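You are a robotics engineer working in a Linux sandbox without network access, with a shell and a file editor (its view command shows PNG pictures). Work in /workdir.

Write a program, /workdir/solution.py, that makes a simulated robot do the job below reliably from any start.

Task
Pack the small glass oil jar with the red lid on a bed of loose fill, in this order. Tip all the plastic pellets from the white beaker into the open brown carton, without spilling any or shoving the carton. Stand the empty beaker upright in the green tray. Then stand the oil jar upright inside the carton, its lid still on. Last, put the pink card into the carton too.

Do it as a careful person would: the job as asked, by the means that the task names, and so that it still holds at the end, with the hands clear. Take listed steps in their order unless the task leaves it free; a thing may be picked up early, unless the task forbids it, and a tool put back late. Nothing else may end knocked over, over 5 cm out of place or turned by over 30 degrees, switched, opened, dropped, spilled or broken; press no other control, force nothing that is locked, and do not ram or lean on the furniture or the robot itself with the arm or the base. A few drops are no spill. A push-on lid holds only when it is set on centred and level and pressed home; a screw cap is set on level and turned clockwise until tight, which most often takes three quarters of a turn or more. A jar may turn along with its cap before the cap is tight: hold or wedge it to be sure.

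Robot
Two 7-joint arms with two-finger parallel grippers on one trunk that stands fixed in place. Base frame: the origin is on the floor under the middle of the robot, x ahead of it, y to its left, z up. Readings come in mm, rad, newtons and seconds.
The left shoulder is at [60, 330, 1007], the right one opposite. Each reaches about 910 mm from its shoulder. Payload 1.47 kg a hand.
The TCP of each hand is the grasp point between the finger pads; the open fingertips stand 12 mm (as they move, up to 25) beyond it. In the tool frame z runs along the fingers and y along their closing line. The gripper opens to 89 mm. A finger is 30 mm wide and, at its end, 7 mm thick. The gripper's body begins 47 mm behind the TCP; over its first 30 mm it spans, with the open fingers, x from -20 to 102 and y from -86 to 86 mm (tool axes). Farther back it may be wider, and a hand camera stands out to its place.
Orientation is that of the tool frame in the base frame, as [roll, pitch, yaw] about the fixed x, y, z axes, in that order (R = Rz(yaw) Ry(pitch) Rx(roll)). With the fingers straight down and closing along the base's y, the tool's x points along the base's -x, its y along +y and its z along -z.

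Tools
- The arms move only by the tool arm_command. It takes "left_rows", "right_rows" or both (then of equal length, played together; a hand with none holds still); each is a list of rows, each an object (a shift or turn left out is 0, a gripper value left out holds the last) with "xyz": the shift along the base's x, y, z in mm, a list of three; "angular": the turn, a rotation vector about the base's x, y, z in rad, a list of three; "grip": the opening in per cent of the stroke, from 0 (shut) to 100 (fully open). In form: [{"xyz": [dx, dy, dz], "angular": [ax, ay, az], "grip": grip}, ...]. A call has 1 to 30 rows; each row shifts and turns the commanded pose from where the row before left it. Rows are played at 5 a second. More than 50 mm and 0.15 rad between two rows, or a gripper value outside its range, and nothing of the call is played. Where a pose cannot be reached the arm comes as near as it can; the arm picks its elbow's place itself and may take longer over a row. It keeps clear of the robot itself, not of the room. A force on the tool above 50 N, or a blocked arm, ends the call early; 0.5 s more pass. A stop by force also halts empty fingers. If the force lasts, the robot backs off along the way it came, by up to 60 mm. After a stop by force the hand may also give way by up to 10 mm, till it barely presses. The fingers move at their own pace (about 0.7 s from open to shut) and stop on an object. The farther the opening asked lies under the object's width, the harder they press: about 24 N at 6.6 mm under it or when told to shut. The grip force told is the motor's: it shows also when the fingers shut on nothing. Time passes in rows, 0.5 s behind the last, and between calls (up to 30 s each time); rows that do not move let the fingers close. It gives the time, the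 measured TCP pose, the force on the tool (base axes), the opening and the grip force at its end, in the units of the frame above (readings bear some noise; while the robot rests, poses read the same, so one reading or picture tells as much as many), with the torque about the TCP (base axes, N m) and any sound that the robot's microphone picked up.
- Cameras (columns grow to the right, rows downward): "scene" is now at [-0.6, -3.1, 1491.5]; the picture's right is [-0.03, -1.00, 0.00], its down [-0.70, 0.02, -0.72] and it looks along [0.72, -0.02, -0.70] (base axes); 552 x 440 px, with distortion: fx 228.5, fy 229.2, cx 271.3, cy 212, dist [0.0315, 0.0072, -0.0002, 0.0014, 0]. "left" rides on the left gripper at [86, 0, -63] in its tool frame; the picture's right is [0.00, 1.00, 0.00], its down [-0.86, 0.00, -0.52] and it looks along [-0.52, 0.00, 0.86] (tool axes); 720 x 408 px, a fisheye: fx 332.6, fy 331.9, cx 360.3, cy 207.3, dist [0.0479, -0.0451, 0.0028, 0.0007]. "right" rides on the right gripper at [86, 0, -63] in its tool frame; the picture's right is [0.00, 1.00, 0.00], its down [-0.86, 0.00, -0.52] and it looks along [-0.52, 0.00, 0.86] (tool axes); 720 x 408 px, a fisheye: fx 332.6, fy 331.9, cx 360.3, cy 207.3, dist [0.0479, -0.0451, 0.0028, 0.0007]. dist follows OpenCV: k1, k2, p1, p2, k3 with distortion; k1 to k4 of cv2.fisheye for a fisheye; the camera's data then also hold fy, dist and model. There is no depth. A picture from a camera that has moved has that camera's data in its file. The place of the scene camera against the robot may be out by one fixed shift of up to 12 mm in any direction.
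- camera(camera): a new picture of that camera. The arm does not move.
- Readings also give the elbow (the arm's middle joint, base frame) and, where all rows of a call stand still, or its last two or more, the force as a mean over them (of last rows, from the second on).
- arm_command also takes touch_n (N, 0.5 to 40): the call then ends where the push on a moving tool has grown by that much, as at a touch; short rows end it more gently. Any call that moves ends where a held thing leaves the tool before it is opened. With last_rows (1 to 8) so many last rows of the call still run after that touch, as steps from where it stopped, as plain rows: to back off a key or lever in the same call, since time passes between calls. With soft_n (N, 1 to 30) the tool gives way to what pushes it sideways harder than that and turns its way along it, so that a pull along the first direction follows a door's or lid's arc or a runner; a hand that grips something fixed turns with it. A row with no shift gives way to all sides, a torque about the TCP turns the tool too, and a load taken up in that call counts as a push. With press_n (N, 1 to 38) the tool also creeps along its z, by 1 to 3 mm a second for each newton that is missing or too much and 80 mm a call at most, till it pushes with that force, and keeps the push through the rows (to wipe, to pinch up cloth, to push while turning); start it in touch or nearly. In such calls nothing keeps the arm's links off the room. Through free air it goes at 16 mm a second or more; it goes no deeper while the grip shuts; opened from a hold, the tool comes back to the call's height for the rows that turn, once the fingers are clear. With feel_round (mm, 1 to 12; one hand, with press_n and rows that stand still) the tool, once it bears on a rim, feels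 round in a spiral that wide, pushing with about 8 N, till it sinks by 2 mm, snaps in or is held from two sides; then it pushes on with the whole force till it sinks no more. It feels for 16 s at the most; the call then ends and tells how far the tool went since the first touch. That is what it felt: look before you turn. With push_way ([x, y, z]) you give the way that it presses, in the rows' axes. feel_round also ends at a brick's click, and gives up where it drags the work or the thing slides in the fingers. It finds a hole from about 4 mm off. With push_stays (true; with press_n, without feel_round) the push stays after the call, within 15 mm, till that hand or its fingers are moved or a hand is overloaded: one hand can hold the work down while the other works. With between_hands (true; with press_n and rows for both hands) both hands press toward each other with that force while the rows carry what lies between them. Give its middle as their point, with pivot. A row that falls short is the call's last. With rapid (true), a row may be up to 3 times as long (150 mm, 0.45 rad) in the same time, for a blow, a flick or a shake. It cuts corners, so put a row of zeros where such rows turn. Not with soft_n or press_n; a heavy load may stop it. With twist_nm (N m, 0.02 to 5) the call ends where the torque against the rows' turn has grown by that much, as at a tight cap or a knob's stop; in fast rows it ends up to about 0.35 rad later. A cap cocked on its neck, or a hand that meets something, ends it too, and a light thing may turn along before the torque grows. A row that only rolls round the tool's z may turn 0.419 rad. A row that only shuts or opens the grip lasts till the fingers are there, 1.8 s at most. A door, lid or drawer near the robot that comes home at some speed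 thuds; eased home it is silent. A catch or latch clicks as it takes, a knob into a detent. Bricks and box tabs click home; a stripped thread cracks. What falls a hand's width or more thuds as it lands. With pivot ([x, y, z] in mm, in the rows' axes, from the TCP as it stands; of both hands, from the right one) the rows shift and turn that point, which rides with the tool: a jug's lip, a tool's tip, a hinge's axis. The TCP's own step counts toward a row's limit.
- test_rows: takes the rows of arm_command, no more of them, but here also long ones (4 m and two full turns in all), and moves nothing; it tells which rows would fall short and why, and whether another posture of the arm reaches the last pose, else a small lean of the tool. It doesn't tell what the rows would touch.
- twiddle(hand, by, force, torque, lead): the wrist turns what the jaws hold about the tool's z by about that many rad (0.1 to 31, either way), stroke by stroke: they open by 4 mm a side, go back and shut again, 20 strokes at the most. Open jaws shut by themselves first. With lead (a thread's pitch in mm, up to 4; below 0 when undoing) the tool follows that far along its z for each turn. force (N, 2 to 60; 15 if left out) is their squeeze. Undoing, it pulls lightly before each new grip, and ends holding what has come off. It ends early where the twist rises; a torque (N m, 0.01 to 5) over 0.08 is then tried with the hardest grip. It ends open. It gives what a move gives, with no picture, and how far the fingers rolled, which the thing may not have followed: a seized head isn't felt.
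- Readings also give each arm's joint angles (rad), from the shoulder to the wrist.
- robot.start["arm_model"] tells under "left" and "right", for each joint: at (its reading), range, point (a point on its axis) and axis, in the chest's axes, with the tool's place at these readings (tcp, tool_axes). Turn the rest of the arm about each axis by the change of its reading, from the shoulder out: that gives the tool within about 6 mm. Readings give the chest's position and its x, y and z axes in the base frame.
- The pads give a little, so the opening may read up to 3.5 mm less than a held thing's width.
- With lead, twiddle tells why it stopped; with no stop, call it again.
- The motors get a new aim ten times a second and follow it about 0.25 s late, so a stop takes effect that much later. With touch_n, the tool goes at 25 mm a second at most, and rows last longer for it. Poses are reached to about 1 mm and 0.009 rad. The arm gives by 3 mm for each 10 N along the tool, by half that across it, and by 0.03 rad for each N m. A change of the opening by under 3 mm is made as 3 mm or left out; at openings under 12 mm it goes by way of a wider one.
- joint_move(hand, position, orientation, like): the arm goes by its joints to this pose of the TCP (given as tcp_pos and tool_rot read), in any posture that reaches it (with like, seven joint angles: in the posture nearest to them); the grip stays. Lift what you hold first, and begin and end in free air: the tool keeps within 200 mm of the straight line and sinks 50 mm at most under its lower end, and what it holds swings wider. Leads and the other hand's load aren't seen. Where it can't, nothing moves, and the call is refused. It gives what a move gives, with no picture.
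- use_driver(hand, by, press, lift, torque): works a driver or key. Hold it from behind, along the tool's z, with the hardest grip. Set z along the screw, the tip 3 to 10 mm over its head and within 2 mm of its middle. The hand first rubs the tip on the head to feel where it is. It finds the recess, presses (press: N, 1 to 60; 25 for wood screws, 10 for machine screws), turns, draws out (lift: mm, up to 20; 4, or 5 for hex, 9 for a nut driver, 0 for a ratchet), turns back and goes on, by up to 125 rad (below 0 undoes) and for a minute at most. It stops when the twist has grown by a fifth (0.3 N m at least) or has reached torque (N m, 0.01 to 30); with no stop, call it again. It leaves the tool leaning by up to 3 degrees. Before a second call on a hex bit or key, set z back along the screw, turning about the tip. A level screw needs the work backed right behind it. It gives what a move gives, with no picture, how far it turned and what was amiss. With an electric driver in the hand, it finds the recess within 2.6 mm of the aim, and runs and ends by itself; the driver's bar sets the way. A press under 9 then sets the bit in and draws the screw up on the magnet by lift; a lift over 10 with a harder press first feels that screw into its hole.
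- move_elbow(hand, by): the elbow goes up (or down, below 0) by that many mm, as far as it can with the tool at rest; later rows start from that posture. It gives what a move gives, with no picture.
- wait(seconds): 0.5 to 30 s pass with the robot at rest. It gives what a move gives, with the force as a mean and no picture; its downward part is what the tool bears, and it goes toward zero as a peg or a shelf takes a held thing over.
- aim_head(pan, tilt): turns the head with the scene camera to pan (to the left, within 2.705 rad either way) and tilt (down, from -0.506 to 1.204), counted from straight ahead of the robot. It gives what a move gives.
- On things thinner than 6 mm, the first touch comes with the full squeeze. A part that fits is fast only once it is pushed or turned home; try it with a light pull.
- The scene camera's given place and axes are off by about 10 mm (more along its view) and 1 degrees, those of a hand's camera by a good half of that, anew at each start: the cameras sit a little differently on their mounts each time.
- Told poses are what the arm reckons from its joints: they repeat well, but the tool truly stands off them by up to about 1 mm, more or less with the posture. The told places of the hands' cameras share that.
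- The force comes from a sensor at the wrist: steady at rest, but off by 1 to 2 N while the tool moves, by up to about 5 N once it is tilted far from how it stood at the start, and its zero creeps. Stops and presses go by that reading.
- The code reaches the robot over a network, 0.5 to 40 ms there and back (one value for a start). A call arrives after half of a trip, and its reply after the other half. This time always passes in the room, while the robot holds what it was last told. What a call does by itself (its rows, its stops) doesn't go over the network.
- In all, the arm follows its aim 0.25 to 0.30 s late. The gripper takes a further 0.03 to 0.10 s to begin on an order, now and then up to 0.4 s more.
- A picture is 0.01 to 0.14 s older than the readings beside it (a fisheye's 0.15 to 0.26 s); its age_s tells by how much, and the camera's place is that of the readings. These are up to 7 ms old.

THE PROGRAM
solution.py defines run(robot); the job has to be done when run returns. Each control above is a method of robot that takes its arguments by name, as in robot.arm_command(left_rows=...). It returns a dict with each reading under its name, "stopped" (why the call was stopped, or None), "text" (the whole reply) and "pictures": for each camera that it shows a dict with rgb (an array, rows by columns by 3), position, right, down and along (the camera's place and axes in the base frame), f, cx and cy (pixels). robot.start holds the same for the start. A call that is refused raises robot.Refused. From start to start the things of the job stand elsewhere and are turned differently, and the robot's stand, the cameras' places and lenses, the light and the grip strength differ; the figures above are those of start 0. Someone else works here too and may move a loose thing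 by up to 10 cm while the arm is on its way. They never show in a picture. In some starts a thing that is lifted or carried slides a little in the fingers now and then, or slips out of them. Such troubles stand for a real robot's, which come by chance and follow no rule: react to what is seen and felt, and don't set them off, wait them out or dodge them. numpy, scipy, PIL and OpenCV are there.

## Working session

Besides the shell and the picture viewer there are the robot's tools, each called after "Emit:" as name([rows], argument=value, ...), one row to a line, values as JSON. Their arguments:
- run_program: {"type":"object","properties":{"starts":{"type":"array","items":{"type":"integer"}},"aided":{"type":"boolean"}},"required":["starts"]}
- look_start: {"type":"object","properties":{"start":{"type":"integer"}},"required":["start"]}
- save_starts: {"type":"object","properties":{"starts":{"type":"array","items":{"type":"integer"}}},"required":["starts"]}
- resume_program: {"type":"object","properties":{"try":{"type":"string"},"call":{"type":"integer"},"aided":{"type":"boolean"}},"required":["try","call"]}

Start 0 reads:
t: 0.0
left_tcp_pos: [369.6, 129.1, 1141.5]
left_tool_rot: [-3.141, 0.0, 3.142]
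left_force: [0.0, 0.0, 0.0]
left_ft_torque: [0.0, 0.0, 0.0]
left_gripper_width: 88.8
left_grasp_force: 0.0
left_joint angles: [0.953, -0.356, -0.29, 1.876, -0.099, 1.606, -2.466]
left_elbow: [39.9, 383.1, 1299.0]
right_tcp_pos: [356.6, -161.3, 1220.4]
right_tool_rot: [3.14, -0.003, 3.14]
right_force: [0.0, 0.0, 0.0]
right_ft_torque: [0.0, 0.0, 0.0]
right_gripper_width: 88.8
right_grasp_force: 0.1
right_joint angles: [1.23, -0.387, -0.489, 1.62, -0.183, 1.866, -2.421]
right_elbow: [60.9, -401.9, 1296.0]
chest position: [0.0, -0.0, 1006.9]
chest axes: [[1.0, 0.0002, 0.0], [-0.0002, 1.0, 0.0], [0.0, 0.0, 1.0]]
head pan, tilt: [-0.031, 0.77]
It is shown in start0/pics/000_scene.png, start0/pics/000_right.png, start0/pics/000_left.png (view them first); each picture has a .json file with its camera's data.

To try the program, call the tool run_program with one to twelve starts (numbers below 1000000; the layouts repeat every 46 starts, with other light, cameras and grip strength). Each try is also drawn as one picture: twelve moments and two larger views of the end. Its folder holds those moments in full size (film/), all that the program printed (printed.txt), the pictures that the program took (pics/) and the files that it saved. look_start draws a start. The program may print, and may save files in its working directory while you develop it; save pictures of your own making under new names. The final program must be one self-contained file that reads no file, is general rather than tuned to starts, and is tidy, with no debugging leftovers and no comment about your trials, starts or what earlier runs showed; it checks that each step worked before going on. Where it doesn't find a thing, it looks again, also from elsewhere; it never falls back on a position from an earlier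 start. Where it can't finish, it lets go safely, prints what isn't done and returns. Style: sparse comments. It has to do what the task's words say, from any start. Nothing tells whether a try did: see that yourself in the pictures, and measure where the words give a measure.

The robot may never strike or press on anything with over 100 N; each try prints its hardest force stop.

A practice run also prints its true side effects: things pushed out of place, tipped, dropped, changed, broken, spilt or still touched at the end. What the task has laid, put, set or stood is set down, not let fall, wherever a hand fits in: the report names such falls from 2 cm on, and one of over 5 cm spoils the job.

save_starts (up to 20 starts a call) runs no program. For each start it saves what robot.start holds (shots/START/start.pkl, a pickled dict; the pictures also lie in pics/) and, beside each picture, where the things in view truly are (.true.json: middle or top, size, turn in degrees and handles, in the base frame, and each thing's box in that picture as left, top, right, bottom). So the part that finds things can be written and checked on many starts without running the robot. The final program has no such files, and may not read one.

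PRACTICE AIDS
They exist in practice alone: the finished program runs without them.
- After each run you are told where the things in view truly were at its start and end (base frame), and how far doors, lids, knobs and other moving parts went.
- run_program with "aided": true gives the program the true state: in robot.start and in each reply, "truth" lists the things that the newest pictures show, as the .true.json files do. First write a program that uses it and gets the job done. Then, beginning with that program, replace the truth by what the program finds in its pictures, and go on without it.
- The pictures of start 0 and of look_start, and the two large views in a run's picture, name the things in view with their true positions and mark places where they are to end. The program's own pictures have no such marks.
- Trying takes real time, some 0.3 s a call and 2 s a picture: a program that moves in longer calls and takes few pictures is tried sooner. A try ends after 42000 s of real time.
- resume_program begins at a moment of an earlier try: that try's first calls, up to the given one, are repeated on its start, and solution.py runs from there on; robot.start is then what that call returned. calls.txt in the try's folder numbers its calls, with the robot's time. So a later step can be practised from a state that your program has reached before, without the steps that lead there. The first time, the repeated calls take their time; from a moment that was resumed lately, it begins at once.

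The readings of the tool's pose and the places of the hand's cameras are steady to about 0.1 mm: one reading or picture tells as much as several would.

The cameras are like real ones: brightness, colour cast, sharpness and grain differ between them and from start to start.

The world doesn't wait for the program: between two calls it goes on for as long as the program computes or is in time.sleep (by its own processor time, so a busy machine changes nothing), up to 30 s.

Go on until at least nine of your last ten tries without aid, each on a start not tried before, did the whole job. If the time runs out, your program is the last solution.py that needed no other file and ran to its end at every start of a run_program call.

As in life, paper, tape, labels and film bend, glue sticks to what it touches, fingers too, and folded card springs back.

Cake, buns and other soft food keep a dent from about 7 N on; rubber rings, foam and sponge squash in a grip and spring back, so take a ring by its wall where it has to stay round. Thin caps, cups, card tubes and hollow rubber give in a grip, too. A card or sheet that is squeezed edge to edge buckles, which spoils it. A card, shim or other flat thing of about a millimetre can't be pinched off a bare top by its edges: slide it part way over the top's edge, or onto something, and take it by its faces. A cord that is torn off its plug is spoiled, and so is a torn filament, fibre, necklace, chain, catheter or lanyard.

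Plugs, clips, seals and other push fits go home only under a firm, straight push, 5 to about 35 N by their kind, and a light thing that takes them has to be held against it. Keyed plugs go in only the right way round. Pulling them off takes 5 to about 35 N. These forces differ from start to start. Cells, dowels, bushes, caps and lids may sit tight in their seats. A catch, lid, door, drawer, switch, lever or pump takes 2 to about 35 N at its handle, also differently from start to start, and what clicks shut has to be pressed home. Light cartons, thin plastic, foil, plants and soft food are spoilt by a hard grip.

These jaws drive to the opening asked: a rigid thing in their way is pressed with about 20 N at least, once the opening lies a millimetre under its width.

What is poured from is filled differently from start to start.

```bash
cd /workdir; ls -laR . | head -50; cat start0/pics/*.json; nproc; free -g; python3 -c "import cv2, numpy, scipy; print(cv2.__version__, numpy.__version__, scipy.__version__)"
```

```text
.:
total 16
drwxr-xr-x  4 agent agent 4096 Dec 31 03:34 .
drwxr-xr-x 22 root  root  4096 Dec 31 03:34 ..
drwxr-xr-x  2 agent agent 4096 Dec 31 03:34 pics
drwxr-xr-x  3 agent agent 4096 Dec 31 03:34 start0

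./pics:
total 8
drwxr-xr-x 2 agent agent 4096 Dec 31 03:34 .
drwxr-xr-x 4 agent agent 4096 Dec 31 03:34 ..

./start0:
total 12
drwxr-xr-x 3 agent agent 4096 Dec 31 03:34 .
drwxr-xr-x 4 agent agent 4096 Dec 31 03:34 ..
drwxr-xr-x 2 agent agent 4096 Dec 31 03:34 pics

./start0/pics:
total 1192
drwxr-xr-x 2 agent agent   4096 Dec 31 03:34 .
drwxr-xr-x 3 agent agent   4096 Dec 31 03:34 ..
-rw-r--r-- 1 agent agent    271 Jan  1  1970 000_left.json
-rw-r--r-- 1 agent agent 399228 Jan  1  1970 000_left.png
-rw-r--r-- 1 agent agent    270 Jan  1  1970 000_right.json
-rw-r--r-- 1 agent agent 439950 Jan  1  1970 000_right.png
-rw-r--r-- 1 agent agent    273 Jan  1  1970 000_scene.json
-rw-r--r-- 1 agent agent 356260 Jan  1  1970 000_scene.png
{"position": [282.5, 130.0, 1204.6], "right": [-0.0005, 1.0, -0.0016], "down": [0.8557, 0.0012, 0.5175], "along": [0.5175, -0.0011, -0.8557], "f": 332.6, "cx": 360.3, "cy": 207.3, "fy": 331.9, "dist": [0.0479, -0.0451, 0.0028, 0.0007], "model": "fisheye", "age_s": 0.209}{"position": [270.8, -161.3, 1284.2], "right": [0.0009, 1.0, 0.0002], "down": [0.8579, -0.0008, 0.5139], "along": [0.5139, -0.0003, -0.8579], "f": 332.6, "cx": 360.3, "cy": 207.3, "fy": 331.9, "dist": [0.0479, -0.0451, 0.0028, 0.0007], "model": "fisheye", "age_s": 0.19}{"position": [-0.6, -3.1, 1491.5], "right": [-0.0304, -0.9995, 0.0], "down": [-0.6952, 0.0211, -0.7185], "along": [0.7181, -0.0218, -0.6956], "f": 228.5, "cx": 271.3, "cy": 212.0, "fy": 229.2, "dist": [0.0315, 0.0072, -0.0002, 0.0014, 0], "model": "radial", "age_s": 0.069}2
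               total        used        free      shared  buff/cache   available
Mem:               3           0           3           0           0           3
Swap:              0           0           0
4.12.0 2.3.5 1.16.1
```

View /workdir/start0/pics/000_scene.png

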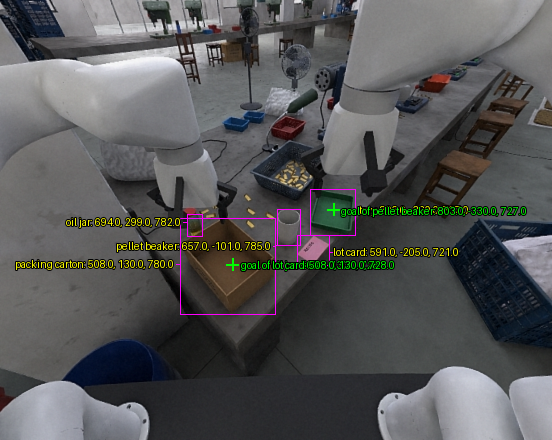

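View /workdir/start0/pics/000_right.png

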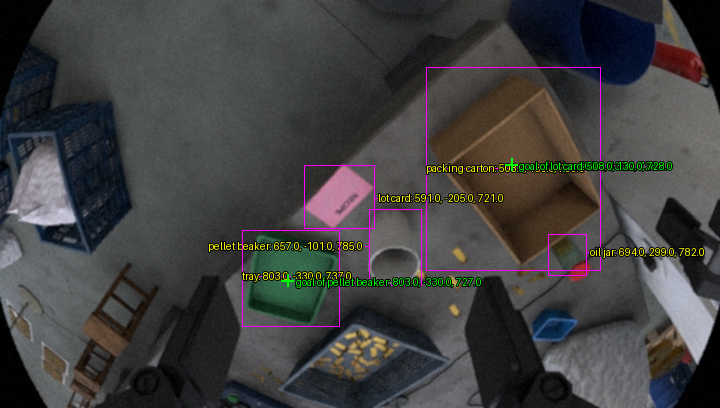

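View /workdir/start0/pics/000_left.png

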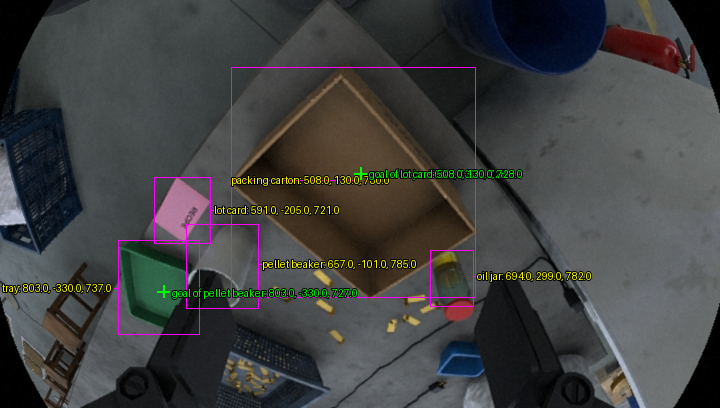

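Emit:
save_starts(starts=[0,1,2,3,4,5,6,7,8,9,10,11,12,13,14,15,16,17,18,19])

```text
shots/0: start.pkl, pics/000_scene.true.json, pics/000_right.true.json, pics/000_left.true.json
shots/1: start.pkl, pics/000_scene.true.json, pics/000_right.true.json, pics/000_left.true.json
shots/2: start.pkl, pics/000_scene.true.json, pics/000_right.true.json, pics/000_left.true.json
shots/3: start.pkl, pics/000_scene.true.json, pics/000_right.true.json, pics/000_left.true.json
shots/4: start.pkl, pics/000_scene.true.json, pics/000_right.true.json, pics/000_left.true.json
shots/5: start.pkl, pics/000_scene.true.json, pics/000_right.true.json, pics/000_left.true.json
shots/6: start.pkl, pics/000_scene.true.json, pics/000_right.true.json, pics/000_left.true.json
shots/7: start.pkl, pics/000_scene.true.json, pics/000_right.true.json, pics/000_left.true.json
shots/8: start.pkl, pics/000_scene.true.json, pics/000_right.true.json, pics/000_left.true.json
shots/9: start.pkl, pics/000_scene.true.json, pics/000_right.true.json, pics/000_left.true.json
shots/10: start.pkl, pics/000_scene.true.json, pics/000_right.true.json, pics/000_left.true.json
shots/11: start.pkl, pics/000_scene.true.json, pics/000_right.true.json, pics/000_left.true.json
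shots/12: start.pkl, pics/000_scene.true.json, pics/000_right.true.json, pics/000_left.true.json
shots/13: start.pkl, pics/000_scene.true.json, pics/000_right.true.json, pics/000_left.true.json
shots/14: start.pkl, pics/000_scene.true.json, pics/000_right.true.json, pics/000_left.true.json
shots/15: start.pkl, pics/000_scene.true.json, pics/000_right.true.json, pics/000_left.true.json
shots/16: start.pkl, pics/000_scene.true.json, pics/000_right.true.json, pics/000_left.true.json
shots/17: start.pkl, pics/000_scene.true.json, pics/000_right.true.json, pics/000_left.true.json
shots/18: start.pkl, pics/000_scene.true.json, pics/000_right.true.json, pics/000_left.true.json
shots/19: start.pkl, pics/000_scene.true.json, pics/000_right.true.json, pics/000_left.true.json
```

```bash
cd /workdir; ls shots shots/0 shots/0/pics; cat shots/0/pics/000_scene.true.json; echo; python3 -c "
import pickle
d=pickle.load(open('shots/0/start.pkl','rb'))
for k,v in d.items():
    if k=='pictures':
        for c,p in v.items(): print(c,{a:(b if a!='rgb' else b.shape) for a,b in p.items()})
    else: print(k,repr(v))
"
```

```text
shots:
0
1
10
11
12
13
14
15
16
17
18
19
2
3
4
5
6
7
8
9

shots/0:
pics
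start.pkl

shots/0/pics:
000_left.json
000_left.png
000_left.true.json
000_right.json
000_right.png
000_right.true.json
000_scene.json
000_scene.png
000_scene.true.json
{"time_s": 0.0, "things": [{"name": "pellet beaker", "centre": [657.0, -101.0, 785.0], "size": [90.0, 88.0, 130.0], "yaw": 110.0, "tilt": 0, "foot_top_z": [720.0, 850.0], "box": [277, 209, 300, 245]}, {"name": "packing carton", "centre": [508.0, 130.0, 780.0], "size": [280.0, 200.0, 120.0], "yaw": -138.0, "tilt": 0, "foot_top_z": [720.0, 840.0], "box": [180, 218, 275, 314]}, {"name": "tray", "centre": [803.0, -330.0, 737.0], "size": [240.0, 170.0, 35.0], "yaw": 161.0, "tilt": 0, "foot_top_z": [720.0, 755.0], "box": [310, 189, 355, 235]}, {"name": "oil jar", "centre": [694.0, 299.0, 782.0], "size": [56.0, 55.0, 125.0], "yaw": 63.0, "tilt": 0, "foot_top_z": [720.0, 845.0], "box": [187, 214, 202, 236]}, {"name": "lot card", "centre": [591.0, -205.0, 721.0], "size": [127.0, 76.0, 2.0], "yaw": -41.0, "tilt": 0, "foot_top_z": [720.0, 722.0], "box": [297, 235, 329, 265]}]}
stopped None
text 't: 0.0\nleft_tcp_pos: [369.6, 129.1, 1141.5]\nleft_tool_rot: [-3.141, 0.0, 3.142]\nleft_force: [0.0, 0.0, 0.0]\nleft_ft_torque: [0.0, 0.0, 0.0]\nleft_gripper_width: 88.8\nleft_grasp_force: 0.0\nleft_joint angles: [0.953, -0.356, -0.29, 1.876, -0.099, 1.606, -2.466]\nleft_elbow: [39.9, 383.1, 1299.0]\nright_tcp_pos: [356.6, -161.3, 1220.4]\nright_tool_rot: [3.14, -0.003, 3.14]\nright_force: [0.0, 0.0, 0.0]\nright_ft_torque: [0.0, 0.0, 0.0]\nright_gripper_width: 88.8\nright_grasp_force: 0.1\nright_joint angles: [1.23, -0.387, -0.489, 1.62, -0.183, 1.866, -2.421]\nright_elbow: [60.9, -401.9, 1296.0]\nchest position: [0.0, -0.0, 1006.9]\nchest axes: [[1.0, 0.0002, 0.0], [-0.0002, 1.0, 0.0], [0.0, 0.0, 1.0]]\nhead pan, tilt: [-0.031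, 0.77]'
t 0.0
left_tcp_pos [369.6, 129.1, 1141.5]
left_tool_rot [-3.141, 0.0, 3.142]
left_force [0.0, 0.0, 0.0]
left_ft_torque [0.0, 0.0, 0.0]
left_gripper_width 88.8
left_grasp_force 0.0
left_joint angles [0.953, -0.356, -0.29, 1.876, -0.099, 1.606, -2.466]
left_elbow [39.9, 383.1, 1299.0]
right_tcp_pos [356.6, -161.3, 1220.4]
right_tool_rot [3.14, -0.003, 3.14]
right_force [0.0, 0.0, 0.0]
right_ft_torque [0.0, 0.0, 0.0]
right_gripper_width 88.8
right_grasp_force 0.1
right_joint angles [1.23, -0.387, -0.489, 1.62, -0.183, 1.866, -2.421]
right_elbow [60.9, -401.9, 1296.0]
chest position [0.0, -0.0, 1006.9]
chest axes [[1.0, 0.0002, 0.0], [-0.0002, 1.0, 0.0], [0.0, 0.0, 1.0]]
head pan, tilt [-0.031, 0.77]
scene {'position': array([-6.0000e-01, -3.1000e+00,  1.4915e+03]), 'right': array([-0.0304, -0.9995,  0.    ]), 'down': array([-0.6952,  0.0211, -0.7185]), 'along': array([ 0.7181, -0.0218, -0.6956]), 'f': 228.5, 'cx': 271.3, 'cy': 212.0, 'fy': 229.2, 'dist': array([ 0.0315,  0.0072, -0.0002,  0.0014,  0.    ]), 'model': 'radial', 'age_s': 0.069, 'rgb': (440, 552, 3)}
right {'position': array([ 270.8, -161.3, 1284.2]), 'right': array([9.e-04, 1.e+00, 2.e-04]), 'down': array([ 8.579e-01, -8.000e-04,  5.139e-01]), 'along': array([ 5.139e-01, -3.000e-04, -8.579e-01]), 'f': 332.6, 'cx': 360.3, 'cy': 207.3, 'fy': 331.9, 'dist': array([ 0.0479, -0.0451,  0.0028,  0.0007]), 'model': 'fisheye', 'age_s': 0.19, 'rgb': (408, 720, 3)}
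left {'position': array([ 282.5,  130. , 1204.6]), 'right': array([-5.0e-04,  1.0e+00, -1.6e-03]), 'down': array([0.8557, 0.0012, 0.5175]), 'along': array([ 0.5175, -0.0011, -0.8557]), 'f': 332.6, 'cx': 360.3, 'cy': 207.3, 'fy': 331.9, 'dist': array([ 0.0479, -0.0451,  0.0028,  0.0007]), 'model': 'fisheye', 'age_s': 0.209, 'rgb': (408, 720, 3)}
arm_model {'left': {'at': [0.95295, -0.35535, -0.29042, 1.8771, -0.09948, 1.60553, -2.46545], 'range': [[-3.05433, 3.05433], [-2.02458, 2.05949], [-3.05433, 3.05433], [-0.05236, 3.15905], [-3.05433, 3.05433], [-1.65806, 3.10669], [-3.05433, 3.05433]], 'point': [[60.0, 330.0, 0.0], [60.0, 330.0, 0.0], [1.0, 413.1, 274.7], [40.5, 383.3, 292.2], [310.2, 176.8, 381.3], [310.2, 176.8, 381.3], [369.5, 129.2, 284.3]], 'axis': [[0.0, 0.0, -1.0], [0.8152, 0.5792, 0.0], [0.2015, -0.2835, -0.9376], [0.6255, 0.7738, -0.0996], [-0.7794, 0.6255, -0.0351], [0.6259, 0.7799, -0.0003], [-0.0001, 0.0005, 1.0]], 'slides': [False, False, False, False, False, False, False], 'tcp': [369.5, 129.1, 134.5], 'tool_axes': [[-1.0, 0.0002, -0.0001], [0.0002, 1.0, -0.0005], [0.0001, -0.0005, -1.0]]}, 'right': {'at': [1.23028, -0.38816, -0.48869, 1.62019, -0.18291, 1.86523, -2.42025], 'range': [[-3.05433, 3.05433], [-2.02458, 2.05949], [-3.05433, 3.05433], [-0.05236, 3.15905], [-3.05433, 3.05433], [-1.65806, 3.10669], [-3.05433, 3.05433]], 'point': [[60.0, -330.0, 0.0], [60.0, -330.0, 0.0], [23.0, -434.5, 271.2], [60.5, -402.3, 288.7], [300.4, -211.7, 460.3], [300.4, -211.7, 460.3], [357.1, -161.5, 363.2]], 'axis': [[0.0, 0.0, 1.0], [-0.9426, 0.334, 0.0], [-0.1264, -0.3568, 0.9256], [-0.6871, 0.7045, 0.1777], [0.7209, 0.6304, 0.2881], [-0.6591, 0.752, 0.0036], [-0.004, 0.0013, -1.0]], 'slides': [False, False, False, False, False, False, False], 'tcp': [356.5, -161.3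, 213.4], 'tool_axes': [[-1.0, 0.0018, 0.004], [0.0018, 1.0, 0.0013], [-0.004, 0.0013, -1.0]]}}
```

Emit:
save_starts(starts=[20,21,22,23,24,25,26,27,28,29,30,31,32,33,34,35,36,37,38,39])

```text
shots/20: start.pkl, pics/000_scene.true.json, pics/000_right.true.json, pics/000_left.true.json
shots/21: start.pkl, pics/000_scene.true.json, pics/000_right.true.json, pics/000_left.true.json
shots/22: start.pkl, pics/000_scene.true.json, pics/000_right.true.json, pics/000_left.true.json
shots/23: start.pkl, pics/000_scene.true.json, pics/000_right.true.json, pics/000_left.true.json
shots/24: start.pkl, pics/000_scene.true.json, pics/000_right.true.json, pics/000_left.true.json
shots/25: start.pkl, pics/000_scene.true.json, pics/000_right.true.json, pics/000_left.true.json
shots/26: start.pkl, pics/000_scene.true.json, pics/000_right.true.json, pics/000_left.true.json
shots/27: start.pkl, pics/000_scene.true.json, pics/000_right.true.json, pics/000_left.true.json
shots/28: start.pkl, pics/000_scene.true.json, pics/000_right.true.json, pics/000_left.true.json
shots/29: start.pkl, pics/000_scene.true.json, pics/000_right.true.json, pics/000_left.true.json
shots/30: start.pkl, pics/000_scene.true.json, pics/000_right.true.json, pics/000_left.true.json
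shots/31: start.pkl, pics/000_scene.true.json, pics/000_right.true.json, pics/000_left.true.json
shots/32: start.pkl, pics/000_scene.true.json, pics/000_right.true.json, pics/000_left.true.json
shots/33: start.pkl, pics/000_scene.true.json, pics/000_right.true.json, pics/000_left.true.json
shots/34: start.pkl, pics/000_scene.true.json, pics/000_right.true.json, pics/000_left.true.json
shots/35: start.pkl, pics/000_scene.true.json, pics/000_right.true.json, pics/000_left.true.json
shots/36: start.pkl, pics/000_scene.true.json, pics/000_right.true.json, pics/000_left.true.json
shots/37: start.pkl, pics/000_scene.true.json, pics/000_right.true.json, pics/000_left.true.json
shots/38: start.pkl, pics/000_scene.true.json, pics/000_right.true.json, pics/000_left.true.json
shots/39: start.pkl, pics/000_scene.true.json, pics/000_right.true.json, pics/000_left.true.json
```

Emit:
save_starts(starts=[40,41,42,43,44,45,46,47,48,49,50,51])

```text
shots/40: start.pkl, pics/000_scene.true.json, pics/000_right.true.json, pics/000_left.true.json
shots/41: start.pkl, pics/000_scene.true.json, pics/000_right.true.json, pics/000_left.true.json
shots/42: start.pkl, pics/000_scene.true.json, pics/000_right.true.json, pics/000_left.true.json
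shots/43: start.pkl, pics/000_scene.true.json, pics/000_right.true.json, pics/000_left.true.json
shots/44: start.pkl, pics/000_scene.true.json, pics/000_right.true.json, pics/000_left.true.json
shots/45: start.pkl, pics/000_scene.true.json, pics/000_right.true.json, pics/000_left.true.json
shots/46: start.pkl, pics/000_scene.true.json, pics/000_right.true.json, pics/000_left.true.json
shots/47: start.pkl, pics/000_scene.true.json, pics/000_right.true.json, pics/000_left.true.json
shots/48: start.pkl, pics/000_scene.true.json, pics/000_right.true.json, pics/000_left.true.json
shots/49: start.pkl, pics/000_scene.true.json, pics/000_right.true.json, pics/000_left.true.json
shots/50: start.pkl, pics/000_scene.true.json, pics/000_right.true.json, pics/000_left.true.json
shots/51: start.pkl, pics/000_scene.true.json, pics/000_right.true.json, pics/000_left.true.json
```

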